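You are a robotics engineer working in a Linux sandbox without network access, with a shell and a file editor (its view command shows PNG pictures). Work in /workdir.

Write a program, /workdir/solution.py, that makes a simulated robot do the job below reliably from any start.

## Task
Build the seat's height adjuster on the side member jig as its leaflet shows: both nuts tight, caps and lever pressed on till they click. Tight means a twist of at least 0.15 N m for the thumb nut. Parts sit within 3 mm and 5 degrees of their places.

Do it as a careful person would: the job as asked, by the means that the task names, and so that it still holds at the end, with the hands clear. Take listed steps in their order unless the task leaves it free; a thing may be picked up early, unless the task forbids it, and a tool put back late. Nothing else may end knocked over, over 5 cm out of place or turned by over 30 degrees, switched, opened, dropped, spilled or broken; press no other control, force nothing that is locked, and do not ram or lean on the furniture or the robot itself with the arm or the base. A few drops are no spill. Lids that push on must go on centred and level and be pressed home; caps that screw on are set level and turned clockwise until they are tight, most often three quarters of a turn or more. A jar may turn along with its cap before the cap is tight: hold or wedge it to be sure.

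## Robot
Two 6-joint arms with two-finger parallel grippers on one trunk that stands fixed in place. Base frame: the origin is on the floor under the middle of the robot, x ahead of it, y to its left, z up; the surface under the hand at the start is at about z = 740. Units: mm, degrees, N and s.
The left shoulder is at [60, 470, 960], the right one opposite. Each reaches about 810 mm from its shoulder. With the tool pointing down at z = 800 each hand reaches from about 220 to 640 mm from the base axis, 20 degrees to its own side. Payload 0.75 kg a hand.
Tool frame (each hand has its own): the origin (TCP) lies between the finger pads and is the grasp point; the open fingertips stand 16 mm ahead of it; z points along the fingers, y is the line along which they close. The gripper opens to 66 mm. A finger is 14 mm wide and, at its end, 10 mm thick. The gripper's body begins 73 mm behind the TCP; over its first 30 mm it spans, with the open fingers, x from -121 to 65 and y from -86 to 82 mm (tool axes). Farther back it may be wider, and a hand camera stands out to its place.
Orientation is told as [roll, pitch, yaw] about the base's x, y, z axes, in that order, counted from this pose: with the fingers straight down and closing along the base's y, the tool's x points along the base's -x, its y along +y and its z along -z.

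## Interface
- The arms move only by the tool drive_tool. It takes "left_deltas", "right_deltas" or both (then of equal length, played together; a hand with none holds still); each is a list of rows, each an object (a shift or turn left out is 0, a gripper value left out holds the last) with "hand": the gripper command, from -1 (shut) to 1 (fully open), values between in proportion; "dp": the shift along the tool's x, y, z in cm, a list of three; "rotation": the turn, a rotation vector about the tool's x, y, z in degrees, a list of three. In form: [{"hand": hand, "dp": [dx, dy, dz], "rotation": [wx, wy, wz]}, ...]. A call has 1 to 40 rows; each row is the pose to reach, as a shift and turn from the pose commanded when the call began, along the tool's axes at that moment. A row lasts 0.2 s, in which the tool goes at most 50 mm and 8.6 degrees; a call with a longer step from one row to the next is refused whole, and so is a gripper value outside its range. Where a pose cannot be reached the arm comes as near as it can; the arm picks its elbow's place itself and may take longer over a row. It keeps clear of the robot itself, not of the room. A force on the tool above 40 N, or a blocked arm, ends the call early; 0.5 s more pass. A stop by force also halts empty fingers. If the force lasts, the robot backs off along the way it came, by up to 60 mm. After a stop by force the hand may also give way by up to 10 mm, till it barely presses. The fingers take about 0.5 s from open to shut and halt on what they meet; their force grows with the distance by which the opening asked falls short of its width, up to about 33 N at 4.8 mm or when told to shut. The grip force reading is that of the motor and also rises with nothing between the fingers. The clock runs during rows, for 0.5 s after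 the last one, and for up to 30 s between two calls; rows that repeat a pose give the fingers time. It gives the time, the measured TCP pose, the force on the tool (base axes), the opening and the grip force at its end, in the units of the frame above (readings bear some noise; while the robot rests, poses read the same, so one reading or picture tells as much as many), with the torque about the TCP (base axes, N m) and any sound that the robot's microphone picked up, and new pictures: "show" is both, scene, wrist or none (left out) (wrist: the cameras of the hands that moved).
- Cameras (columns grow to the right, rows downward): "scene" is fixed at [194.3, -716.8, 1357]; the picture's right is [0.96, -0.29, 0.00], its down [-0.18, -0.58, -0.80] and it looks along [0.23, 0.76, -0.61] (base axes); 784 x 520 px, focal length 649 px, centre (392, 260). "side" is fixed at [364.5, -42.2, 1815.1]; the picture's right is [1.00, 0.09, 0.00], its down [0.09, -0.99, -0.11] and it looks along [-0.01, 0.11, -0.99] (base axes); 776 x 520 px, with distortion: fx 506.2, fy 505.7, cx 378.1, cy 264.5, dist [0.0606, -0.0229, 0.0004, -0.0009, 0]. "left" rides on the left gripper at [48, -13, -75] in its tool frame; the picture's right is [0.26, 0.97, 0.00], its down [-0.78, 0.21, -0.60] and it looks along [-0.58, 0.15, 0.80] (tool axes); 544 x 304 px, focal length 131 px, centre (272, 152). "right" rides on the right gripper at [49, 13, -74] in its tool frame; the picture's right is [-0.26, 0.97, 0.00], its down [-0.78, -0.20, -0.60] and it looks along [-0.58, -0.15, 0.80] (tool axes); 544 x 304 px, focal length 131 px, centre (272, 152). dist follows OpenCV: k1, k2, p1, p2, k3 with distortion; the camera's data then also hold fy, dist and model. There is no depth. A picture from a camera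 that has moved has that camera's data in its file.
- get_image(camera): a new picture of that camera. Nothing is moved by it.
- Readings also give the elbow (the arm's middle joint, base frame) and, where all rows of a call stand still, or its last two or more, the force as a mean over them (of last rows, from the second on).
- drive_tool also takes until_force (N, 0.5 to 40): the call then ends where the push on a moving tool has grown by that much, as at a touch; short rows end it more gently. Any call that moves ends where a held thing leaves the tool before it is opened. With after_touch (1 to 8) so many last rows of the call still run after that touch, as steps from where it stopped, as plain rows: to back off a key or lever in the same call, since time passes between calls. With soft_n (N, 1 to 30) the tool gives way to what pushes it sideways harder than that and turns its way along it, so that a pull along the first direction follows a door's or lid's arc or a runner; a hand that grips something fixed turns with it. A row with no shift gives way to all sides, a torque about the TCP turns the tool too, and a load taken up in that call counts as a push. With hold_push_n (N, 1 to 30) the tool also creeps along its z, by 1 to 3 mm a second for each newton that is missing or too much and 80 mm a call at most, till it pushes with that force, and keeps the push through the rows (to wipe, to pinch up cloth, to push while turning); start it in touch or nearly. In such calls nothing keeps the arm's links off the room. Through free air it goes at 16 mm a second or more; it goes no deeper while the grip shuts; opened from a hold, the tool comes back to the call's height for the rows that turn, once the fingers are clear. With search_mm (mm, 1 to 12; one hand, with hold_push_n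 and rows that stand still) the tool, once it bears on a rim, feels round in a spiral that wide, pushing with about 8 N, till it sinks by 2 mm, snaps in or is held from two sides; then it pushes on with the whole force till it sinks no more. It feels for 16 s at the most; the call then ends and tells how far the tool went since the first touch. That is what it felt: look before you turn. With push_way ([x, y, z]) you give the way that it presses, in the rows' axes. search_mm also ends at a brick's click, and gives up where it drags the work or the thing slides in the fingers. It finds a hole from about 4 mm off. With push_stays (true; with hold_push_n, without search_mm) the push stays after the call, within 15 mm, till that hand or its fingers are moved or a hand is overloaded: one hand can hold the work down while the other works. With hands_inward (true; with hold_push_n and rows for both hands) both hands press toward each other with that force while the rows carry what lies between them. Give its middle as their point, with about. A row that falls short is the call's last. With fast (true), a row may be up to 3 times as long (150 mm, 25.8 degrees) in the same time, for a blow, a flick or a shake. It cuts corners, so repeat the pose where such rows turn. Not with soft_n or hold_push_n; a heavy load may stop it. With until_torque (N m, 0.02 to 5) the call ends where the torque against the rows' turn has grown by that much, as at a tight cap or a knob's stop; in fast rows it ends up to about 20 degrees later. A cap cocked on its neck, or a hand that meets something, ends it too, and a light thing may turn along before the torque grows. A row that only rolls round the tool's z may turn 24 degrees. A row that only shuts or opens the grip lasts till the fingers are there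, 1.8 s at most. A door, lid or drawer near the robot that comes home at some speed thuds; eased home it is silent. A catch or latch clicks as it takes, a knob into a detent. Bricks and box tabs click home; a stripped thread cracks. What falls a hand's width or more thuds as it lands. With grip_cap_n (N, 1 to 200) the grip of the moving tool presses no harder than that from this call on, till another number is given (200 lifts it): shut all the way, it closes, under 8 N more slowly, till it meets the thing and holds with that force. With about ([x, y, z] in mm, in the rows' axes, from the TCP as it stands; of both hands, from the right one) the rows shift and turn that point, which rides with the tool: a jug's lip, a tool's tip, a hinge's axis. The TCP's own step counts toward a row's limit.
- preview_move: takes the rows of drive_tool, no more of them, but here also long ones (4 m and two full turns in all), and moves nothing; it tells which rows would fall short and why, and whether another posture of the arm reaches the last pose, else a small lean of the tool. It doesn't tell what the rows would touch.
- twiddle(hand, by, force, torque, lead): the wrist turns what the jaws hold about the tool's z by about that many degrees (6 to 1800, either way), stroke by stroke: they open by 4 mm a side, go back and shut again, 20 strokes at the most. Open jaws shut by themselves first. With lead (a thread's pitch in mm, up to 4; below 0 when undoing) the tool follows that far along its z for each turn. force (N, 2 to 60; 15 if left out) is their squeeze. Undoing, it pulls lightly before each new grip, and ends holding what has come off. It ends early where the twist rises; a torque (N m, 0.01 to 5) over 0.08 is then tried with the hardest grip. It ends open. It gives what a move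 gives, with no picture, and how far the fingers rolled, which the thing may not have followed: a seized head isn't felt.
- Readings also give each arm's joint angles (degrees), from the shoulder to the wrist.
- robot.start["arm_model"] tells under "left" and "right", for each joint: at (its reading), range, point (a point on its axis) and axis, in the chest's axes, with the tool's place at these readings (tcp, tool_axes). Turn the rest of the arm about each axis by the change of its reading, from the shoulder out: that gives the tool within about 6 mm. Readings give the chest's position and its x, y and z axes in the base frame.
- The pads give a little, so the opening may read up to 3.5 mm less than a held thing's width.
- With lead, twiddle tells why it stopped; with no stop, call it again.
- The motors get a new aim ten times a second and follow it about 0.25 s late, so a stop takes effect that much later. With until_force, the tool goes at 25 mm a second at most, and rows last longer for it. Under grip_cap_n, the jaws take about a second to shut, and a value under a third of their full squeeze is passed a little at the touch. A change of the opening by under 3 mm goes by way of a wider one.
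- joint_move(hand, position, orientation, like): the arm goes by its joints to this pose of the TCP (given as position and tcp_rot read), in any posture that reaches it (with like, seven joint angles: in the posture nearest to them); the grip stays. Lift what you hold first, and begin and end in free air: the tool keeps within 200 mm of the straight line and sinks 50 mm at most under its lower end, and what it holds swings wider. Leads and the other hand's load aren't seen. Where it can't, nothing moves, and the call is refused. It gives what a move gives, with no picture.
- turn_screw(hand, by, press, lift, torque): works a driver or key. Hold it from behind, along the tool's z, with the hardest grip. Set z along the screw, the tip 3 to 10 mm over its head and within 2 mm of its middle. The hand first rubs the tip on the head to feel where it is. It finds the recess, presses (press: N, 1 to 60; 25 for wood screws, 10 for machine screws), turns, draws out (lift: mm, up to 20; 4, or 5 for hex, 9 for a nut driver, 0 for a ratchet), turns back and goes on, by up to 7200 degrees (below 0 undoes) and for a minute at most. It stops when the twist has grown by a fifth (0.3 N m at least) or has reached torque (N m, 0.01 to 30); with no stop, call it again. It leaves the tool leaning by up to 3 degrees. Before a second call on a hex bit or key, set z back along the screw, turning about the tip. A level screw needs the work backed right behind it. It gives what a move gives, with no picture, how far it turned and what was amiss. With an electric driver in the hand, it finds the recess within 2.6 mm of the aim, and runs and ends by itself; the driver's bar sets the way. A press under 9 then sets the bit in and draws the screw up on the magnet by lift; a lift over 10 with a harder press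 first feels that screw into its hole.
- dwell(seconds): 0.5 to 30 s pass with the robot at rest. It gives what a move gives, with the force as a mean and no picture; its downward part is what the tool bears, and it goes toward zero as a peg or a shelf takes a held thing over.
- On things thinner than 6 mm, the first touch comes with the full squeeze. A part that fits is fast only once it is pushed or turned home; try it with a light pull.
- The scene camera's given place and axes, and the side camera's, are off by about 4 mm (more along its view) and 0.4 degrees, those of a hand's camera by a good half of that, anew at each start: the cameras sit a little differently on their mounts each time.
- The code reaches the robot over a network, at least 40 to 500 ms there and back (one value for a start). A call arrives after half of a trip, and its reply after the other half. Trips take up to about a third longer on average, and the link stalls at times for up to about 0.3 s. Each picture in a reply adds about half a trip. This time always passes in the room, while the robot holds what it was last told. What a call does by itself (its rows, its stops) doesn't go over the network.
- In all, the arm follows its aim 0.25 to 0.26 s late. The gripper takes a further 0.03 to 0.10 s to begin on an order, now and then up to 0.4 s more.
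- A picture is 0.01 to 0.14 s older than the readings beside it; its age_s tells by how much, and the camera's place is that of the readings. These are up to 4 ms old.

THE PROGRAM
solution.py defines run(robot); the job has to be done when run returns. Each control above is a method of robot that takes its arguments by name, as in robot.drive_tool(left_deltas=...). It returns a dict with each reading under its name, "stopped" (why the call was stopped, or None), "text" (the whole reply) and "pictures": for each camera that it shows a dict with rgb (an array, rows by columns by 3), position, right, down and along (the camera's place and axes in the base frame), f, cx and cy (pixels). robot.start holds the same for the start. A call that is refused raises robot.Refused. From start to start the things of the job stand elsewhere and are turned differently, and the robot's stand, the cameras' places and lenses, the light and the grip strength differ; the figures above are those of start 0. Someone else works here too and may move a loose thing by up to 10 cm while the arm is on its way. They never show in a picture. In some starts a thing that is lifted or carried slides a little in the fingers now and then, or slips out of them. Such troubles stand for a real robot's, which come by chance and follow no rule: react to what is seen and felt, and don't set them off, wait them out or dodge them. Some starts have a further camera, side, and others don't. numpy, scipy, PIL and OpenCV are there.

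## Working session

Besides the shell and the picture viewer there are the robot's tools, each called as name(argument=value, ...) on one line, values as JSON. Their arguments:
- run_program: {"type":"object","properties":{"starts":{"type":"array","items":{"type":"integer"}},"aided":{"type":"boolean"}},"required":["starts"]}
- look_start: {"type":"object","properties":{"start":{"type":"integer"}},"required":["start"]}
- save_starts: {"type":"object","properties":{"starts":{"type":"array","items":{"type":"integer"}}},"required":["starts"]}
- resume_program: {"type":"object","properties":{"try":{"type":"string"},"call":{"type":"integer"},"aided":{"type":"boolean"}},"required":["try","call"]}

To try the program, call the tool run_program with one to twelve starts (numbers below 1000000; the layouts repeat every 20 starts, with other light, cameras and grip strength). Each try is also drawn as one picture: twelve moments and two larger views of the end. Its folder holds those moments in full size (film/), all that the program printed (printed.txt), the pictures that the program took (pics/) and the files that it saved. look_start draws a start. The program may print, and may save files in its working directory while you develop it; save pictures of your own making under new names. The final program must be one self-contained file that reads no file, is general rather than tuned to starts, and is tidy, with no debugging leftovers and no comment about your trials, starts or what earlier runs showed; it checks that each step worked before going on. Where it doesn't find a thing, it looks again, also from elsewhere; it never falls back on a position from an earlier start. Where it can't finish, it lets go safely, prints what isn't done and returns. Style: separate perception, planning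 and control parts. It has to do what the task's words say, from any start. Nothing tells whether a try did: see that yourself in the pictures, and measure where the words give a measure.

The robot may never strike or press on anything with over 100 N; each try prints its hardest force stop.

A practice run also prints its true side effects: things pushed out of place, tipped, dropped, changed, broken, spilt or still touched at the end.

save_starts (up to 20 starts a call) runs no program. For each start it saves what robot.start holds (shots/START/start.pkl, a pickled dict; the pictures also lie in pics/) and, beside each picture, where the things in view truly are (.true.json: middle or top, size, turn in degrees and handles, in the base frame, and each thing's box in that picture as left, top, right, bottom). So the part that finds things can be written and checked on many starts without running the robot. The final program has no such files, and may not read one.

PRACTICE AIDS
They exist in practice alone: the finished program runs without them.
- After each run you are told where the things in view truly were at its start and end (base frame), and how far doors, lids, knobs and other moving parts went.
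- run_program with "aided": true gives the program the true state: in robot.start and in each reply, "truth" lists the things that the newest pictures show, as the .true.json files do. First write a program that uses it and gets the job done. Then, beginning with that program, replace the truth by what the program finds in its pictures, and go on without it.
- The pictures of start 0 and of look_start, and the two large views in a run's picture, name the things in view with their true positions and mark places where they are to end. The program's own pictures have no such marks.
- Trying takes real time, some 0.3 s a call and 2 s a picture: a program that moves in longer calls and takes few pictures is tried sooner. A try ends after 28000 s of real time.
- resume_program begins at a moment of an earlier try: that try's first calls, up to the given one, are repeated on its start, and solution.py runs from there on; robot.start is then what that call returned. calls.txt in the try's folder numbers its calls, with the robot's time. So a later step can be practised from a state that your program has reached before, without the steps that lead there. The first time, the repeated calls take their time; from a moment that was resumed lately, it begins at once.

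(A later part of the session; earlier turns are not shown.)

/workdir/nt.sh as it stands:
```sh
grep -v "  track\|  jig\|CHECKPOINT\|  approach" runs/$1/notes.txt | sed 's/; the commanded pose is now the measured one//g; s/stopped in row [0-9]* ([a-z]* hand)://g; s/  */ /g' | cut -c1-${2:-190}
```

```bash
cd /workdir && cat src/s6_survey.py
```

```text
class Surveyor:
    """Takes the hand cameras round to calibrate the arms and to find the parts."""
    JIG_VIEWS = ((10, 60, 900, -20, 0), (-30, -20, 870, -75, 0), (-10, 40, 860, -50, 20),
                 (20, 60, 850, 50, 0))
    TABLE_VIEWS = ((330, 90, 930, 0), (330, 300, 930, 0), (530, 300, 940, 0), (520, 110, 930, 12))

    def __init__(self, rig, scene):
        self.rig, self.scene, self.calibration = rig, scene, rig.calibration

    def sight_jig(self, view, first=False):
        """Adds what a view shows of the jig to the calibration."""
        expected, covariance = self.calibration.expect(view.side, view.joints)
        if first:
            fit = first_jig_fit(view, expected, covariance)
        else:
            into = inverse(view.camera)
            others = [(shape, into @ at) for shape, at in self.scene.things()[1:]]
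            fit = view.fit(JIG, expected, covariance, (8, 6, 4, 3, 2, 1.5), others)
        good = fit.agreement > 0.7 and fit.seen > 100
        if good:
            self.calibration.add(view.side, view.joints, fit)
            view.camera = (self.calibration.tool(view.side, view.joints)
                           @ self.calibration.mount(view.side))
        return good

    def sight_fingers(self, view):
        expected, covariance = self.calibration.expect(view.side)
        fingers = Fingers(view.gap)
        fits = [view.fit(fingers, expected, covariance, (6, 4, 3, 2, 1.5),
                         first=twisted(expected, np.array([x, y, 0, 0, 0, 0.0])))
                for x in (0, -3, 3) for y in (0, -3, 3)]
        fit = max(fits, key=lambda each: each.agreement)
        if fit.agreement > 0.8:
            self.calibration.add(view.side, None, fit)
        return fit.agreement > 0.8

    def calibrate(self, arm):
        """Finds the jig with one arm and looks at it from several sides."""
        for x, y, z in ((420, 70, 950), (380, -30, 970), (400, 170, 970), (440, 20, 1000)):
            arm.move(within_reach(arm.kinematics, hand_pose(x, y * arm.sign, z, 15 * DEG * arm.sign)),
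                     gap=66)
            view = arm.look()
            if self.sight_jig(view, first=True):
                break
        else:
            raise Trouble("the jig was not found")
        views = [view]
        for x, y, z, yaw, tilt in self.JIG_VIEWS:
            jig_x, jig_y, _ = self.calibration.jig[:3, 3]
            arm.move(within_reach(arm.kinematics, hand_pose(
                jig_x + x, jig_y + y * arm.sign, z, yaw * DEG * arm.sign, tilt * DEG)))
            views.append(arm.look())
            self.sight_jig(views[-1])
        if not sum(self.sight_fingers(view) for view in views[:3]):
            raise Trouble(f"the {arm.side} fingers were not recognised")
        return views

    def scan(self, arm, shift=(0, 0), yaw=0.0):
        """Looks over the arm's half of the table."""
        views, jig_y = [], self.calibration.jig[1, 3]
        for x, y, z, tilt in self.TABLE_VIEWS:
            arm.move(within_reach(arm.kinematics, hand_pose(
                x + shift[0], jig_y + (y + shift[1]) * arm.sign, z, yaw * arm.sign, tilt * DEG)),
                gap=66)
            views.append(arm.look())
            if abs(y) < 200:
                self.sight_jig(views[-1])
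        return views

    def search(self, kind, near):
        """Looks for a part until one is found: round a place first, then all over the table."""
        def found(views):
            for view in views:
                self.scene.update(view)
            return any(part.kind is kind for part in self.scene.loose)

        sides = sorted(SIDES, key=lambda side: np.linalg.norm(
            self.rig.arms[side].kinematics.shoulder - near))
        for x, y, yaw in ((-60, 0, 0), (-40, 70, -35), (-40, -70, 35), (40, 0, 0)):
            arm = self.rig.use(sides[0])
            tool = hand_pose(max(290, near[0] + x), near[1] + y, 900, yaw * DEG)
            arm.move(arm.aloft(arm.tool), within_reach(arm.kinematics, tool), gap=66)
            if found([arm.look()]):
                return
        for shift, yaw in (((0, 0), 0), ((-40, 90), 40 * DEG)):
            for side in sides:
                if found(self.scan(self.rig.use(side), shift, yaw)):
                    return
        raise Trouble(f"no {kind.name} was found")

    def survey(self):
        views = []
        for side in SIDES:
            arm = self.rig.use(side)
            views += self.calibrate(arm) + self.scan(arm)
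        for view in views:
            view.camera = (self.calibration.tool(view.side, view.joints)
                           @ self.calibration.mount(view.side))
            self.scene.update(view)
```

run_program(starts=[300,302,303,314,315,318])

```text
start 300: the program ran to its end; ended at 803 s after 464 calls; force stops 0; side effects: none; picture: runs/024_start300/film.png
truly, at the start (base frame, mm): pivot bush middle [364.0, 300.0, 745.0], turned 172.0 degrees; pivot bush middle [306.0, 288.0, 745.0], turned -123.0 degrees; front link middle [505.0, 277.0, 755.0], turned -79.0 degrees; toothed link middle [537.0, 100.0, 755.0], turned -79.0 degrees; ratchet unit middle [524.0, -85.0, 760.0], turned -94.0 degrees; retaining cap middle [277.0, 397.0, 747.0], turned 39.0 degrees; retaining cap middle [333.0, 370.0, 747.0], turned -93.0 degrees; retaining cap middle [380.0, 247.0, 747.0], turned 2.0 degrees; retaining cap middle [255.0, 311.0, 747.0], turned -93.0 degrees; thumb nut middle [398.0, -147.0, 748.0], turned -121.0 degrees; thumb nut middle [354.0, -314.0, 748.0], turned 51.0 degrees; height lever middle [569.0, -170.0, 748.0], turned -13.0 degrees; hub cap middle [317.0, -188.0, 747.0], turned -75.0 degrees; link pad middle [523.0, 182.0, 746.0], turned -79.0 degrees; height adjuster leaflet middle [725.0, 135.0, 873.0], turned -90.0 degrees
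truly, at the end (base frame, mm): pivot bush middle [399.0, -25.0, 771.0], turned -123.0 degrees; pivot bush middle [400.0, 175.0, 771.0], turned -138.0 degrees; front link middle [352.0, 161.0, 771.0], turned 18.0 degrees; toothed link middle [356.0, -18.0, 771.0], turned -162.0 degrees; ratchet unit middle [400.0, 42.0, 786.0], turned -90.0 degrees; retaining cap middle [400.0, 175.0, 783.0], turned 24.0 degrees; retaining cap middle [305.0, -55.0, 783.0], turned -33.0 degrees; retaining cap middle [400.0, -25.0, 783.0], turned -76.0 degrees; retaining cap middle [305.0, 145.0, 783.0], turned -123.0 degrees; thumb nut middle [436.0, 54.0, 804.0], turned -113.0 degrees; thumb nut middle [364.0, 54.0, 804.0], turned 136.0 degrees; height lever middle [400.0, 97.0, 804.0], turned -91.0 degrees; hub cap middle [400.0, 42.0, 816.0], turned 1.0 degrees; knurled nut middle [545.0, -420.0, 748.0], turned 90.0 degrees; gear middle [380.0, -680.0, 754.0], turned 90.0 degrees; gearbox cover middle [549.0, -510.0, 748.0], turned -90.0 degrees
ratchet unit: the right hand did not get to its place
The height adjuster is built.

start 302: the program ran to its end; ended at 965 s after 474 calls; force stops 1, the hardest at 40 N; side effects: lift lever is still touched; picture: runs/024_start302/film.png
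truly, at the start (base frame, mm): pivot bush middle [639.0, 308.0, 745.0], turned -111.0 degrees; pivot bush middle [267.0, 270.0, 745.0], turned 139.0 degrees; front link middle [538.0, 272.0, 755.0], turned -90.0 degrees; toothed link middle [537.0, 92.0, 755.0], turned -90.0 degrees; ratchet unit middle [542.0, -84.0, 760.0], turned 7.0 degrees; retaining cap middle [403.0, 280.0, 747.0], turned 60.0 degrees; retaining cap middle [258.0, 26.0, 747.0], turned -112.0 degrees; retaining cap middle [266.0, 175.0, 747.0], turned -132.0 degrees; retaining cap middle [351.0, 262.0, 747.0], turned 70.0 degrees; thumb nut middle [286.0, -142.0, 748.0], turned -43.0 degrees; thumb nut middle [544.0, -193.0, 748.0], turned 106.0 degrees; height lever middle [443.0, -189.0, 748.0], turned 108.0 degrees; hub cap middle [310.0, -223.0, 747.0], turned 135.0 degrees; link pad middle [538.0, 175.0, 746.0], turned -90.0 degrees
truly, at the end (base frame, mm): pivot bush middle [400.0, -25.0, 771.0], turned -162.0 degrees; pivot bush middle [400.0, 176.0, 771.0], turned 113.0 degrees; front link middle [352.0, 160.0, 771.0], turned 17.0 degrees; toothed link middle [356.0, -18.0, 771.0], turned -162.0 degrees; ratchet unit middle [400.0, 43.0, 786.0], turned -90.0 degrees; retaining cap middle [400.0, 175.0, 783.0], turned 45.0 degrees; retaining cap middle [400.0, -25.0, 783.0], turned 127.0 degrees; retaining cap middle [305.0, 145.0, 783.0], turned 168.0 degrees; retaining cap middle [305.0, -55.0, 783.0], turned -5.0 degrees; thumb nut middle [436.0, 54.0, 804.0], turned -34.0 degrees; thumb nut middle [364.0, 54.0, 804.0], turned 108.0 degrees; height lever middle [364.0, -480.0, 930.0], turned 179.0 degrees; hub cap middle [310.0, -223.0, 747.0], turned 135.0 degrees; gear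 middle [380.0, -680.0, 754.0], turned 90.0 degrees; knurled nut middle [545.0, -420.0, 748.0], turned 90.0 degrees; gearbox cover middle [549.0, -510.0, 748.0], turned -90.0 degrees
lever: the height lever did not click
Not done: lever, hub cap

start 303: the program ran to its end; ended at 1097 s after 537 calls; force stops 0; side effects: none; picture: runs/024_start303/film.png
truly, at the start (base frame, mm): pivot bush middle [301.0, 160.0, 745.0], turned -123.0 degrees; pivot bush middle [540.0, 305.0, 745.0], turned 58.0 degrees; front link middle [591.0, 198.0, 755.0], turned -92.0 degrees; toothed link middle [581.0, 19.0, 755.0], turned -92.0 degrees; ratchet unit middle [591.0, -206.0, 760.0], turned -105.0 degrees; retaining cap middle [432.0, 283.0, 747.0], turned 2.0 degrees; retaining cap middle [409.0, 227.0, 747.0], turned -66.0 degrees; retaining cap middle [489.0, 212.0, 747.0], turned -87.0 degrees; retaining cap middle [361.0, 172.0, 747.0], turned -148.0 degrees; thumb nut middle [407.0, -356.0, 748.0], turned 166.0 degrees; thumb nut middle [318.0, -416.0, 748.0], turned 131.0 degrees; height lever middle [601.0, -323.0, 748.0], turned -172.0 degrees; hub cap middle [369.0, -309.0, 747.0], turned -3.0 degrees; link pad middle [586.0, 101.0, 746.0], turned -92.0 degrees; knurled nut middle [595.0, -520.0, 748.0], turned 90.0 degrees; height adjuster leaflet middle [771.0, -2.0, 873.0], turned -93.0 degrees
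truly, at the end (base frame, mm): pivot bush middle [450.0, 76.0, 771.0], turned -109.0 degrees; pivot bush middle [450.0, -125.0, 771.0], turned -107.0 degrees; front link middle [403.0, 61.0, 771.0], turned 18.0 degrees; toothed link middle [406.0, -119.0, 771.0], turned -163.0 degrees; ratchet unit middle [451.0, -58.0, 786.0], turned -90.0 degrees; retaining cap middle [355.0, 45.0, 783.0], turned -57.0 degrees; retaining cap middle [355.0, -155.0, 783.0], turned -96.0 degrees; retaining cap middle [450.0, 75.0, 783.0], turned -102.0 degrees; retaining cap middle [450.0, -125.0, 783.0], turned -178.0 degrees; thumb nut middle [486.0, -46.0, 804.0], turned -143.0 degrees; thumb nut middle [414.0, -46.0, 804.0], turned -86.0 degrees; height lever middle [451.0, -4.0, 804.0], turned -90.0 degrees; hub cap middle [451.0, -58.0, 816.0], turned 74.0 degrees; knurled nut middle [595.0, -520.0, 748.0], turned 90.0 degrees; gearbox cover middle [599.0, -610.0, 748.0], turned -90.0 degrees; gear middle [430.0, -780.0, 754.0], turned 90.0 degrees
bush on the rear pivot: the pivot bush is not where it was
The height adjuster is built.

start 314: the program crashed; ended at 780 s after 438 calls; force stops 2, the hardest at 40 N; side effects: lift lever is still touched; picture: runs/024_start314/film.png
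truly, at the start (base frame, mm): pivot bush middle [322.0, 355.0, 745.0], turned 87.0 degrees; pivot bush middle [347.0, 219.0, 745.0], turned -7.0 degrees; front link middle [612.0, 265.0, 755.0], turned -89.0 degrees; toothed link middle [613.0, 85.0, 755.0], turned -89.0 degrees; ratchet unit middle [625.0, -100.0, 760.0], turned 164.0 degrees; retaining cap middle [349.0, 284.0, 747.0], turned -90.0 degrees; retaining cap middle [444.0, 238.0, 747.0], turned 8.0 degrees; retaining cap middle [308.0, 25.0, 747.0], turned 66.0 degrees; retaining cap middle [493.0, 248.0, 747.0], turned -103.0 degrees; thumb nut middle [296.0, -121.0, 748.0], turned 133.0 degrees; thumb nut middle [331.0, -380.0, 748.0], turned -75.0 degrees; height lever middle [407.0, -242.0, 748.0], turned -155.0 degrees; hub cap middle [544.0, -283.0, 747.0], turned -59.0 degrees; link pad middle [613.0, 168.0, 746.0], turned -89.0 degrees; knurled nut middle [595.0, -470.0, 748.0], turned 90.0 degrees; height adjuster leaflet middle [787.0, 16.0, 873.0], turned -90.0 degrees
truly, at the end (base frame, mm): pivot bush middle [450.0, 125.0, 771.0], turned 125.0 degrees; pivot bush middle [450.0, -75.0, 771.0], turned -166.0 degrees; front link middle [402.0, 110.0, 771.0], turned 18.0 degrees; toothed link middle [406.0, -68.0, 771.0], turned -162.0 degrees; ratchet unit middle [450.0, -8.0, 786.0], turned -90.0 degrees; retaining cap middle [450.0, 125.0, 783.0], turned -105.0 degrees; retaining cap middle [355.0, 95.0, 783.0], turned -7.0 degrees; retaining cap middle [450.0, -75.0, 783.0], turned 96.0 degrees; retaining cap middle [355.0, -105.0, 783.0], turned -175.0 degrees; thumb nut middle [486.0, 4.0, 804.0], turned 143.0 degrees; thumb nut middle [414.0, 4.0, 804.0], turned -143.0 degrees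; height lever middle [442.0, 45.0, 815.0], turned -82.0 degrees; hub cap middle [544.0, -283.0, 747.0], turned -59.0 degrees; link pad middle [613.0, 168.0, 746.0], turned -89.0 degrees; knurled nut middle [595.0, -470.0, 748.0], turned 90.0 degrees; gear middle [430.0, -730.0, 754.0], turned 90.0 degrees
ratchet unit: the right arm was stopped: stopped in row 7 (right hand): the arm was blocked; the commanded pose is now the measured one
lever: the height lever did not click
Traceback (most recent call last):
  File "solution.py", line 1821, in run
    job.finish()
    ~~~~~~~~~~^^
  File "solution.py", line 1757, in finish
    arm.park()
    ~~~~~~~~^^
  File "solution.py", line 1228, in park
    self.move(self.aloft(self.tool), hand_pose(350, 480 * self.sign, 950))
    ~~~~~~~~~^^^^^^^^^^^^^^^^^^^^^^^^^^^^^^^^^^^^^^^^^^^^^^^^^^^^^^^^^^^^^
  File "solution.py", line 1218, in move
    self.check(self.send(aims, gap))
    ~~~~~~~~~~^^^^^^^^^^^^^^^^^^^^^^
  File "solution.py", line 1191, in check
    raise Trouble(f"the {self.side} arm was stopped: {stopped}")
<run_path>.Trouble: the left arm was stopped: stopped in row 5 (left hand): the force on the tool passed its limit at 40 N (the readings are from after the stop); the commanded pose is now the measured one

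start 315: the program ran to its end; ended at 791 s after 391 calls; force stops 0; side effects: none; picture: runs/024_start315/film.png
truly, at the start (base frame, mm): pivot bush middle [318.0, 170.0, 745.0], turned -65.0 degrees; pivot bush middle [317.0, 111.0, 745.0], turned 104.0 degrees; front link middle [613.0, 220.0, 755.0], turned -94.0 degrees; toothed link middle [598.0, 41.0, 755.0], turned -94.0 degrees; ratchet unit middle [604.0, -116.0, 760.0], turned -90.0 degrees; retaining cap middle [458.0, 336.0, 747.0], turned -44.0 degrees; retaining cap middle [381.0, 232.0, 747.0], turned -23.0 degrees; retaining cap middle [471.0, 190.0, 747.0], turned -85.0 degrees; retaining cap middle [311.0, 267.0, 747.0], turned -70.0 degrees; thumb nut middle [312.0, -139.0, 748.0], turned -67.0 degrees; thumb nut middle [335.0, -204.0, 748.0], turned 85.0 degrees; height lever middle [526.0, -212.0, 748.0], turned -17.0 degrees; hub cap middle [348.0, -288.0, 747.0], turned -107.0 degrees; link pad middle [605.0, 124.0, 746.0], turned -94.0 degrees
truly, at the end (base frame, mm): pivot bush middle [450.0, -75.0, 771.0], turned -94.0 degrees; pivot bush middle [450.0, 125.0, 771.0], turned 59.0 degrees; front link middle [402.0, 110.0, 771.0], turned -162.0 degrees; toothed link middle [405.0, -68.0, 771.0], turned -162.0 degrees; ratchet unit middle [450.0, -8.0, 786.0], turned -90.0 degrees; retaining cap middle [355.0, 95.0, 783.0], turned -45.0 degrees; retaining cap middle [355.0, -105.0, 783.0], turned -168.0 degrees; retaining cap middle [450.0, -75.0, 783.0], turned 154.0 degrees; retaining cap middle [450.0, 125.0, 783.0], turned -70.0 degrees; thumb nut middle [162.0, -80.0, 56.0], turned 166.0 degrees; thumb nut middle [486.0, 4.0, 804.0], turned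 -8.0 degrees; height lever middle [526.0, -212.0, 748.0], turned -17.0 degrees; hub cap middle [348.0, -288.0, 747.0], turned -107.0 degrees; knurled nut middle [595.0, -470.0, 748.0], turned 90.0 degrees; gearbox cover middle [599.0, -560.0, 748.0], turned -90.0 degrees; gear middle [430.0, -730.0, 754.0], turned 90.0 degrees
nut on the far stud: the right arm was stopped: stopped in row 9 (right hand): the held thing left the tool; the commanded pose is now the measured one
Not done: nut on the near stud, lever, hub cap

start 318: the program ran to its end; ended at 1056 s after 638 calls; force stops 0; side effects: none; picture: runs/024_start318/film.png
truly, at the start (base frame, mm): pivot bush middle [476.0, 292.0, 745.0], turned -90.0 degrees; pivot bush middle [477.0, 235.0, 745.0], turned 90.0 degrees; front link middle [597.0, 259.0, 755.0], turned -85.0 degrees; toothed link middle [611.0, 80.0, 755.0], turned -85.0 degrees; ratchet unit middle [461.0, -365.0, 760.0], turned 174.0 degrees; retaining cap middle [389.0, 313.0, 747.0], turned -27.0 degrees; retaining cap middle [298.0, 47.0, 747.0], turned -38.0 degrees; retaining cap middle [527.0, -125.0, 747.0], turned -106.0 degrees; retaining cap middle [429.0, 199.0, 747.0], turned -156.0 degrees; thumb nut middle [650.0, -155.0, 748.0], turned -71.0 degrees; thumb nut middle [291.0, 0.0, 748.0], turned 103.0 degrees; height lever middle [454.0, -230.0, 748.0], turned 161.0 degrees; hub cap middle [336.0, -302.0, 747.0], turned 103.0 degrees; link pad middle [605.0, 163.0, 746.0], turned -85.0 degrees
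truly, at the end (base frame, mm): pivot bush middle [450.0, 125.0, 771.0], turned -108.0 degrees; pivot bush middle [449.0, -75.0, 771.0], turned 153.0 degrees; front link middle [402.0, 111.0, 771.0], turned 18.0 degrees; toothed link middle [406.0, -69.0, 771.0], turned -162.0 degrees; ratchet unit middle [450.0, -8.0, 786.0], turned -90.0 degrees; retaining cap middle [450.0, 125.0, 783.0], turned -42.0 degrees; retaining cap middle [450.0, -75.0, 783.0], turned -54.0 degrees; retaining cap middle [355.0, -105.0, 783.0], turned -91.0 degrees; thumb nut middle [414.0, 4.0, 804.0], turned -65.0 degrees; thumb nut middle [486.0, 4.0, 804.0], turned 156.0 degrees; height lever middle [450.0, 46.0, 804.0], turned -90.0 degrees; hub cap middle [450.0, -8.0, 816.0], turned 147.0 degrees; knurled nut middle [595.0, -470.0, 748.0], turned 90.0 degrees; gearbox cover middle [599.0, -560.0, 748.0], turned -90.0 degrees; gear middle [430.0, -730.0, 754.0], turned 90.0 degrees; stripped gear middle [506.0, -730.0, 754.0], turned 90.0 degrees
cap on the rear rail pin: the retaining cap did not click
cap on the rear rail pin: the retaining cap did not click
nut on the near stud: the thumb nut has moved
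nut on the near stud: the thumb nut has moved
nut on the near stud: the right arm was stopped: stopped in row 14 (right hand): the held thing left the tool; the commanded pose is now the measured one
hub cap: the right arm was stopped: stopped in row 4 (right hand): the held thing left the tool; the commanded pose is now the measured one
hub cap: the hub cap did not click
hub cap: the right arm was stopped: stopped in row 4 (right hand): the held thing left the tool; the commanded pose is now the measured one
hub cap: the hub cap did not click
The height adjuster is built.
```

```bash
cd /workdir && ls runs | tail -8; sh nt.sh 024_start302 | tail -32; echo; sh nt.sh 024_start314 | tail -22
```

```text
023_start215
023_start218
024_start300
024_start302
024_start303
024_start314
024_start315
024_start318
376 in [-0.42 -0.53 8.23] [-6.7 -8.9 3.3]
376 down [-0.42 -0.53 8.23] [-6.7 -8.9 3.3] []
376 span 570.57 level -3.69 slant 10.35
380 return 10.77 150.0 [0.48 0.19] 14.77 F [ 3.4 6.4 -0.5] tw -0.01 gap 29.6
385 return 9.72 150.0 [0.72 1.05] 12.26 F [2.2 4.6 2. ] tw -0.03 gap 29.1
390 return 8.68 150.0 [ 0.51 -0.01] 9.95 F [ 0.6 -0.6 1.3] tw -0.0 gap 29.5
395 return 7.64 150.0 [0.19 1. ] 8.75 F [-1.2 -2.1 -0.7] tw -0.01 gap 29.4
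400 return 6.6 150.0 [ 0.51 -0.24] 7.16 F [-1.7 -4.9 -0.3] tw -0.04 gap 29.8
405 return 6.51 150.0 [ 0.01 -0.58] 5.95 F [-3.2 -6.4 -2.1] tw -0.01 gap 29.9
410 return 6.51 74.35 [1.14 0.59] 8.67 F [5. 7.3 0.4] tw -0.06 gap 29.4
415 return 5.43 30.0 [1.01 0.29] 8.16 F [ -8.5 -14.6 -0.4] tw -0.03 gap 29.1
420 twists [0. 0.1 0.12 0.19] [1.35 0.32] 8.26 F [2.7 3.3 3.5] tw 0.19 gap 20.8
423 return 5.43 30.0 [-0.45 -0.76] 3.53 F [ 7.1 11.4 -2.3] tw 0.01 gap 29.6
428 twists [0.27 0.26 0.19 0.31] [-0.99 -1.43] 4.65 F [ -7.7 -11.9 -4. ] tw 0.31 gap 20.7
431 return 5.43 30.0 [-0.51 0.59] 5.86 F [-2.5 -4.8 -0.5] tw -0.04 gap 29.5
436 twists [0.06 0.35 0.15 0.3 ] [1.34 0.09] 6.28 F [-4.9 -7.8 -1.2] tw 0.3 gap 20.1
439 SEATED nut on the near stud True [-0.25 -0.25 -0.27 0.93 -1.13 0. ] 887.5
439 lever right cost 6.04 tilt 30.0 False
451 miss [-1.7 0.44 17.71] [-0.38 -0.21 0.7 ] held [39.38 -0.14 2.12]
457 entry [ 0.51 0.49 12.13]
458 in [ 0.98 0.87 10. ] [-7.5 -9.4 5.2]
460 miss [ 0.21 -1.36 15.39] [-0.09 1.31 -0.2 ] held [39.46 -0.05 2.14]
463 entry [-0.06 -0.21 13.88]
464 in [0.02 0. 8.19] [3.9 4.1 3.9]
466 down [0.81 0.84 1.31] [ 0.3 -0.5 10.9] []
467 push 10 [0.94 0.97 1.24] [ 2. 1.2 13.4] []
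468 push 16 [1.06 1.15 1.02] [-0.9 -3.8 17. ] []
469 push 22 [1.48 1.54 0.7 ] [ -6. -12.3 22.6] []
470 push 26 [1.81 1.71 0.37] [ -8. -15.9 28.1] []
470 TROUBLE the height lever did not click 953.6 []
472 GAVE UP the right arm was stopped: the force on the tool passed its limit at 40 N (the readings are from after the stop)
472 wall 815.05 t 957.1

357 return 5.69 150.0 [1.34 0.27] 7.56 F [2.5 1.9 0.4] tw 0.02 gap 29.4
362 return 5.69 72.78 [ 0.29 -0.84] 5.26 F [-1.4 -1.6 -1.1] tw -0.04 gap 29.2
367 return 4.81 30.0 [ 0.5 -0.67] 5.75 F [0.6 1.1 2.3] tw -0.03 gap 29.2
372 twists [0.04 0.11 0.13 0.21] [ 0.03 -0.27] 5.15 F [7.5 8.8 4.6] tw 0.21 gap 20.4
375 return 4.81 30.0 [-0.22 -0.66] 5.15 F [2.9 4. 0.5] tw -0.03 gap 29.5
380 twists [0.13 0.19 0.34 0.18] [ 0.03 -0.6 ] 5.33 F [-5.1 -6.5 -0.6] tw 0.18 gap 20.9
383 return 4.81 30.0 [ 0.2 -0.44] 5.36 F [-2.6 -3.3 -0.4] tw 0.03 gap 29.9
388 twists [0.21 0.22 0.34 0.15] [ 0.42 -0.08] 5.24 F [6.5 8.2 4.2] tw 0.15 gap 21.0
391 SEATED nut on the near stud True [-0.49 0.51 -0.49 0.49 -1.04 0. ] 696.2
391 lever right cost 6.7 tilt 3.0 True
406 lever left cost 1.32 tilt 12.0 False
421 miss [-0.55 3.52 13.28] [ 1.32 -0.13 -0.59] held [-45.4 -0.14 30.01]
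428 entry [-0.19 0.38 11.33]
429 in [-0.68 0.72 3.22] [ 3.4 -3.3 3.4]
431 down [0.22 0.01 1.8 ] [-4.9 5.6 11.4] ['stops so far: 1']
432 push 10 [ 0.22 -0.12 1.88] [-4.4 3.9 12.5] ['stops so far: 1']
433 push 16 [ 0.47 -0.26 1.88] [-6.1 7.5 18. ] ['stops so far: 1']
434 push 22 [ 0.52 -0.5 1.58] [-8. 10.1 23.7] ['stops so far: 1']
435 push 26 [ 1.25 -0.5 1.1 ] [-13. 15.8 27.1] ['stops so far: 1']
435 TROUBLE the height lever did not click 775.3 ['stops so far: 1']
437 GAVE UP the left arm was stopped: the force on the tool passed its limit at 40 N (the readings are from after the stop)
437 wall 659.08 t 778.5
```

View /workdir/runs/024_start300/film.png

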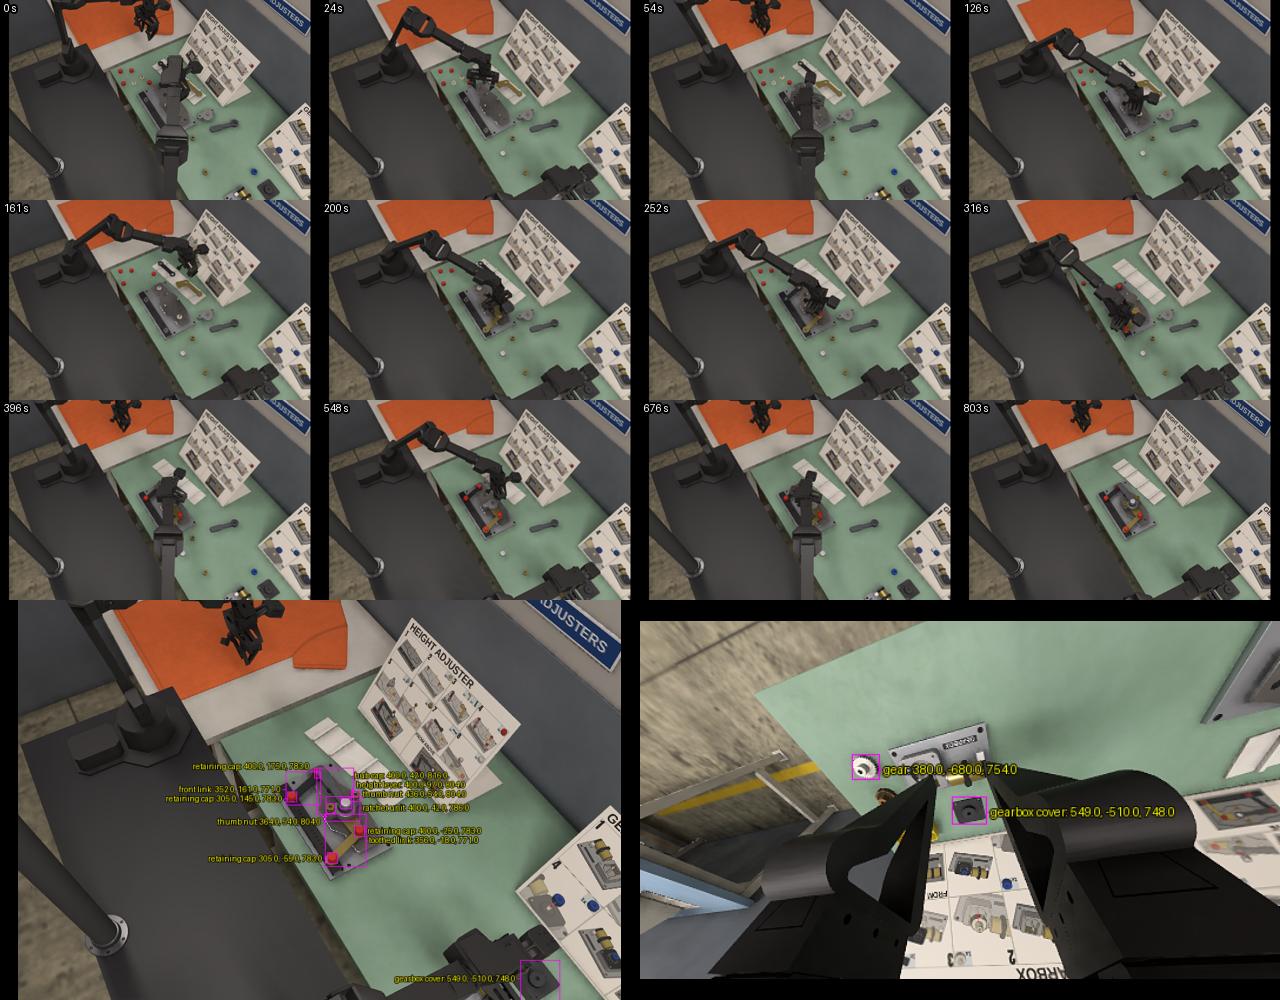

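```bash
cd /workdir && for s in 300 303; do sh nt.sh 024_start$s | grep -A12 "^[0-9]* lever" | cut -c1-150; done; echo; sh nt.sh 024_start318 | grep -v "return\|twists" | awk '/cap on the rear rail/{p=1} p' | cut -c1-200
```

```text
400 lever right cost 7.49 tilt 15.0 True
417 lever left cost 0.75 tilt 0.0 False
428 miss [ 0.45 0.19 20.93] [0.21 0.01 0.24] held [50.27 -0.7 19.39]
429 entry [ 0.62 0.36 14.75]
430 in [0.15 0.41 5.81] [ 1.9 -1.9 3.3]
432 down [0.19 0.52 1.38] [-1.1 1.5 13.2] []
435 SEATED lever True [ 0.6 0.54 1.23 1.66 -0.12 -0.48] 747.8
435 hub cap right cost 2.83 tilt 18.0 False
445 miss [-2.52 -0.41 10.92] [ 0.07 2.11 -0.11] held [ 4.43 -0.1 25.3 ]
446 entry [ 0.04 -0.48 7.56]
447 in [0.64 0.68 2.79] [4.2 5.6 9.7]
449 miss [ 1.38 -1.07 7.9 ] [-0.12 0.11 -0.06] held [ 4.3 -0.17 25.68]
455 entry [-0.23 0.73 6.56]
456 in [0.57 1.24 2.89] [1.4 1.6 5.9]
477 lever right cost 2.48 tilt 18.0 False
490 miss [-3.19 0.15 19.09] [0.83 0.48 0.44] held [52.78 0.63 5.76]
495 entry [ 0.18 -1.01 12.65]
496 in [ 0.84 -0.58 7.64] [ 0.2 -0.5 4.7]
498 down [ 0.77 -0.99 1.62] [-4.6 -6.3 11.9] ['heard: snap']
501 SEATED lever True [-1.27 -0.3 1.41 0.75 -0.58 -0.25] 1017.9
501 hub cap right cost 1.2 tilt 9.0 False
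511 miss [-3.46 0.22 9.05] [-0.81 2.34 0.2 ] held [ 4.46 -0.27 23.7 ]
518 entry [-2.66 1.31 6.86]
519 in [-2.11 2.04 5.12] [ 0.7 1.5 11. ]
521 miss [-1.63 2.53 10.88] [-1.48 1.59 0.1 ] held [ 4.55 -0.4 23.84]
528 entry [-1.87 1.03 7.82]
529 in [-1.31 1.89 4.61] [-4.1 -3.9 9.1]

158 cap on the rear rail pin right cost 1.0 tilt 9.0 False
172 miss [ 0.43 -0.37 18.94] [ 0.61 1.15 -0.11] held [ 3.49 0.2 23.01]
177 entry [-0.84 -0.73 10.96]
178 in [-0.47 -0.41 6.57] [0.7 0. 4.9]
180 down [1.36 1.67 5.02] [-5. -7.2 18.8] []
182 miss [ 2.19 -0.41 14.74] [0.25 2.27 0.05] held [ 3.74 0.18 23.27]
183 entry [-0.25 -0.56 11.77]
184 in [0.32 0.48 5.34] [1.6 1.3 5.6]
186 down [1.73 2.02 4.26] [-3.5 -6.1 20.8] []
188 miss [ 2.38 0.14 14.42] [ 0.59 -0.42 0.02] held [ 3.9 0.16 23.44]
189 entry [-0.71 -0.1 11.23]
190 in [0.38 0.57 5.78] [1.5 2.1 4.8]
192 down [1.8 2.12 3.61] [-2.8 -5.5 24.6] []
193 push 10 [1.63 1.84 3.83] [-1.2 -2.1 10.4] []
194 push 16 [1.73 1.94 3.63] [-5.7 -9.2 20.5] []
195 push 22 [1.95 2.28 3.52] [ -8.1 -11.8 26.1] []
196 push 26 [2.35 2.42 2.5 ] [ -8.4 -11.8 29.6] []
196 TROUBLE the retaining cap did not click 370.1 []
204 cap on the rear rail pin right cost 0.4 tilt 0.0 False
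213 miss [ 0.59 0.81 17.46] [-0.18 0.54 -0.05] held [ 0.53 0.06 21.69]
216 entry [ 0.28 -0.49 12.17]
217 in [ 0.24 -0.36 6.27] [ 0.3 -0.2 7.9]
219 down [1.35 1.25 5.07] [-1.8 -2.7 20.6] []
221 miss [ 1.39 -0.36 15.26] [ 0.24 2.98 -0.25] held [ 0.79 0.1 22.06]
223 entry [-0.37 0.2 14.16]
224 in [ 0.52 -0.06 5.12] [1.1 0.2 7.5]
226 down [1.52 1.53 4.55] [-6.2 -7.5 17.9] []
228 miss [ 1.94 -0.93 14.91] [ 0.01 1.9 -0.33] held [ 1.15 0.06 22.37]
230 entry [-0.17 -0.88 11.87]
231 in [ 0.22 -0.12 5.36] [0.9 0.9 3.5]
233 down [1.75 1.65 3.27] [-1.4 -2.7 20. ] []
234 push 10 [1.76 1.65 3.57] [-2.1 -1.5 9.3] []
235 push 16 [1.88 1.88 3.26] [-3.4 -4.7 23.4] []
236 push 22 [2.12 2. 3.25] [-4.2 -6.9 24.4] []
237 push 26 [2.54 2.44 2.51] [-5.5 -8.4 27.2] []
237 TROUBLE the retaining cap did not click 425.7 []
245 cap on the rear rail pin right cost 0.4 tilt 0.0 False
254 miss [-0.73 -0. 19.47] [0.05 0.24 0.03] held [-0.5 0.25 20.22]
258 entry [-0.04 0.01 13.66]
259 in [-0.11 -0.05 3.97] [1.4 2.5 4.5]
260 down [0.03 0.42 0.74] [0.6 0.7 8.8] []
261 push 10 [ 0.12 0.23 -0.26] [-3. -5.6 14.8] ['heard: snap']
265 SEATED cap on the rear rail pin True [-0.4 -0.08 -1.12 0.83 -0.49 -0. ] 463.1
265 cap on the front rail pin left cost 0.41 tilt 0.0 False
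275 miss [ 0.9 0.45 17.91] [ 0.32 0.56 -0.26] held [ 1.01 0.01 21.54]
276 entry [-0.62 0.08 11.2 ]
277 in [-0.37 0.27 4.24] [ 1.3 -2.2 4.6]
278 down [0.51 0.05 0.45] [-0.1 0.2 6.5] []
279 push 10 [ 0.86 -0.27 -0.74] [-2.3 2.7 15.9] ['heard: snap']
283 SEATED cap on the front rail pin True [-0.14 0.12 -0.23 0.19 1. -0. ] 493.0
283 ratchet unit right cost 3.52 tilt 15.0 False
293 miss [-1.69 -3.05 43.36] [-0.21 1.04 -0.27] held [ 7.82 0.57 34.42]
300 entry [ 0.01 -0.65 40.38]
301 in [-0.66 -1.16 31.49] [1.2 1.9 1.7]
302 down [-0.6 -0.77 0.07] [2.1 1.3 7. ] []
305 SEATED ratchet unit True [-0.04 -1.14 -0.08 -0.63 0.68 -0.08] 537.7
305 nut on the far stud left cost 7.22 tilt 15.0 False
317 miss [-0.89 0.65 19.02] [-0.02 0.18 -0.09] held [ 3.52 -0.31 22.53]
319 entry [ 0.21 -0.09 12.81]
320 in [-0.67 0.18 8.2 ] [ 4.1 -4.8 8.9]
320 down [-0.67 0.18 8.2 ] [ 4.1 -4.8 8.9] []
320 span 578.87 level -5.76 slant 14.86
375 SEATED nut on the far stud True [-0.32 -0.02 0.35 0.83 0.12 0. ] 662.3
375 nut on the near stud right cost 12.04 tilt 24.0 False
378 TROUBLE the thumb nut has moved 672.4 []
381 nut on the near stud right cost 14.31 tilt 30.0 True
383 TROUBLE the thumb nut has moved 680.2 []
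386 nut on the near stud right cost 12.35 tilt 24.0 False
395 miss [-2.87 1.33 17.79] [-0.08 0.16 -0.01] held [ 6.54 0.03 22.39]
397 entry [-0.8 0.33 12.31]
398 in [ 0.3 -0.42 6.53] [ 0.1 -1.7 4.5]
398 down [ 0.3 -0.42 6.53] [ 0.1 -1.7 4.5] []
398 span 504.16 level -10.35 slant 22.99
429 TROUBLE the right arm was stopped: the held thing left the tool 767.1 [' the held thing left the tool']
435 ON SEAT 0.97 [ 0.24 -0.36 -0.05]
435 nut on the near stud left cost 3.19 tilt 9.0 False
444 span 554.46 level 5.5 slant 9.2
503 SEATED nut on the near stud True [-0.49 -0.3 0.08 0.39 0.73 -0. ] 853.3
503 lever right cost 5.12 tilt 24.0 False
513 miss [-0.9 0.25 20.51] [0.19 0.32 0.18] held [38.73 -0.22 5.62]
515 entry [ 0.28 0.28 14.66]
516 in [-0.1 -0.18 4.84] [1.9 1.4 2.3]
518 down [-0.34 -0.3 1.39] [-1.9 -4.7 9.8] []
521 SEATED lever True [-0.95 0.28 1.65 -0.52 -0.62 -0.1 ] 888.9
521 hub cap right cost 2.4 tilt 15.0 False
530 miss [-0.36 -0.39 13.33] [0.23 0.59 0.33] held [ 3.39 -0.11 24.63]
533 entry [0.58 0.11 6.45]
534 in [0.71 0.57 2.21] [ 3.8 3.3 10.4]
536 down [1.01 0.1 1.33] [ -7.8 -10.2 11.1] ['heard: snap']
538 TROUBLE the right arm was stopped: the held thing left the tool 921.1 [' the held thing left the tool']
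544 ON SEAT 0.86 [ 0.11 -0.04 1.4 ]
544 hub cap right cost 1.94 tilt 15.0 False
553 push 10 [0.23 0.24 1.09] [-4.1 -5.9 12.4] []
554 push 16 [0.46 0.47 0.88] [-5.1 -6.5 18.8] []
555 push 22 [0.92 0.55 0.47] [ -7.8 -10.8 22.3] []
556 push 26 [1.25 0.89 0.06] [-10.9 -12.8 25.3] []
556 TROUBLE the hub cap did not click 942.3 []
564 hub cap right cost 1.87 tilt 15.0 False
575 miss [-1.24 -2.25 12.23] [0.26 0.2 0.24] held [ 4.29 0.06 25.28]
579 entry [-0.13 0.32 6.1 ]
580 in [0.55 0.23 3.2 ] [0.9 0.4 8.7]
582 miss [ 1.07 -0.27 7.66] [-0.09 0.37 0.14] held [ 4.15 0.04 25.62]
584 entry [-0.02 0.09 7.4 ]
585 in [ 0.9 -0.22 1.78] [ 2.2 2.4 11.6]
587 down [ 1.04 -0.08 1.57] [-0.2 -0.5 17.4] []
589 TROUBLE the right arm was stopped: the held thing left the tool 988.1 [' the held thing left the tool']
595 ON SEAT 0.87 [ 0.28 -0.23 0.91]
595 hub cap right cost 1.96 tilt 18.0 False
607 push 10 [0.21 0.15 1.39] [-6.7 -9.4 13.4] []
608 push 16 [0.42 0.4 1.18] [ -6.9 -10.7 20.5] []
609 push 22 [0.55 0.54 1.07] [ -9.2 -14.1 24.3] []
610 push 26 [0.84 1.26 0.35] [-11.4 -15.5 24.8] []
610 TROUBLE the hub cap did not click 1016.0 []
618 hub cap right cost 1.87 tilt 15.0 False
627 miss [-2.88 -1.04 12.1 ] [0.1 0.82 0.2 ] held [ 3.6 0.02 24.33]
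632 entry [0.26 0.38 7.24]
633 in [0.66 0.34 2.3 ] [-4.5 -7.3 6.5]
634 down [1.33 0.44 1. ] [ 5. 3.4 16. ] ['heard: snap']
637 SEATED hub cap True [ 0.07 -0.53 1.69 -0.24 -0.25 0. ] 1051.4
637 wall 936.93 t 1051.4
```

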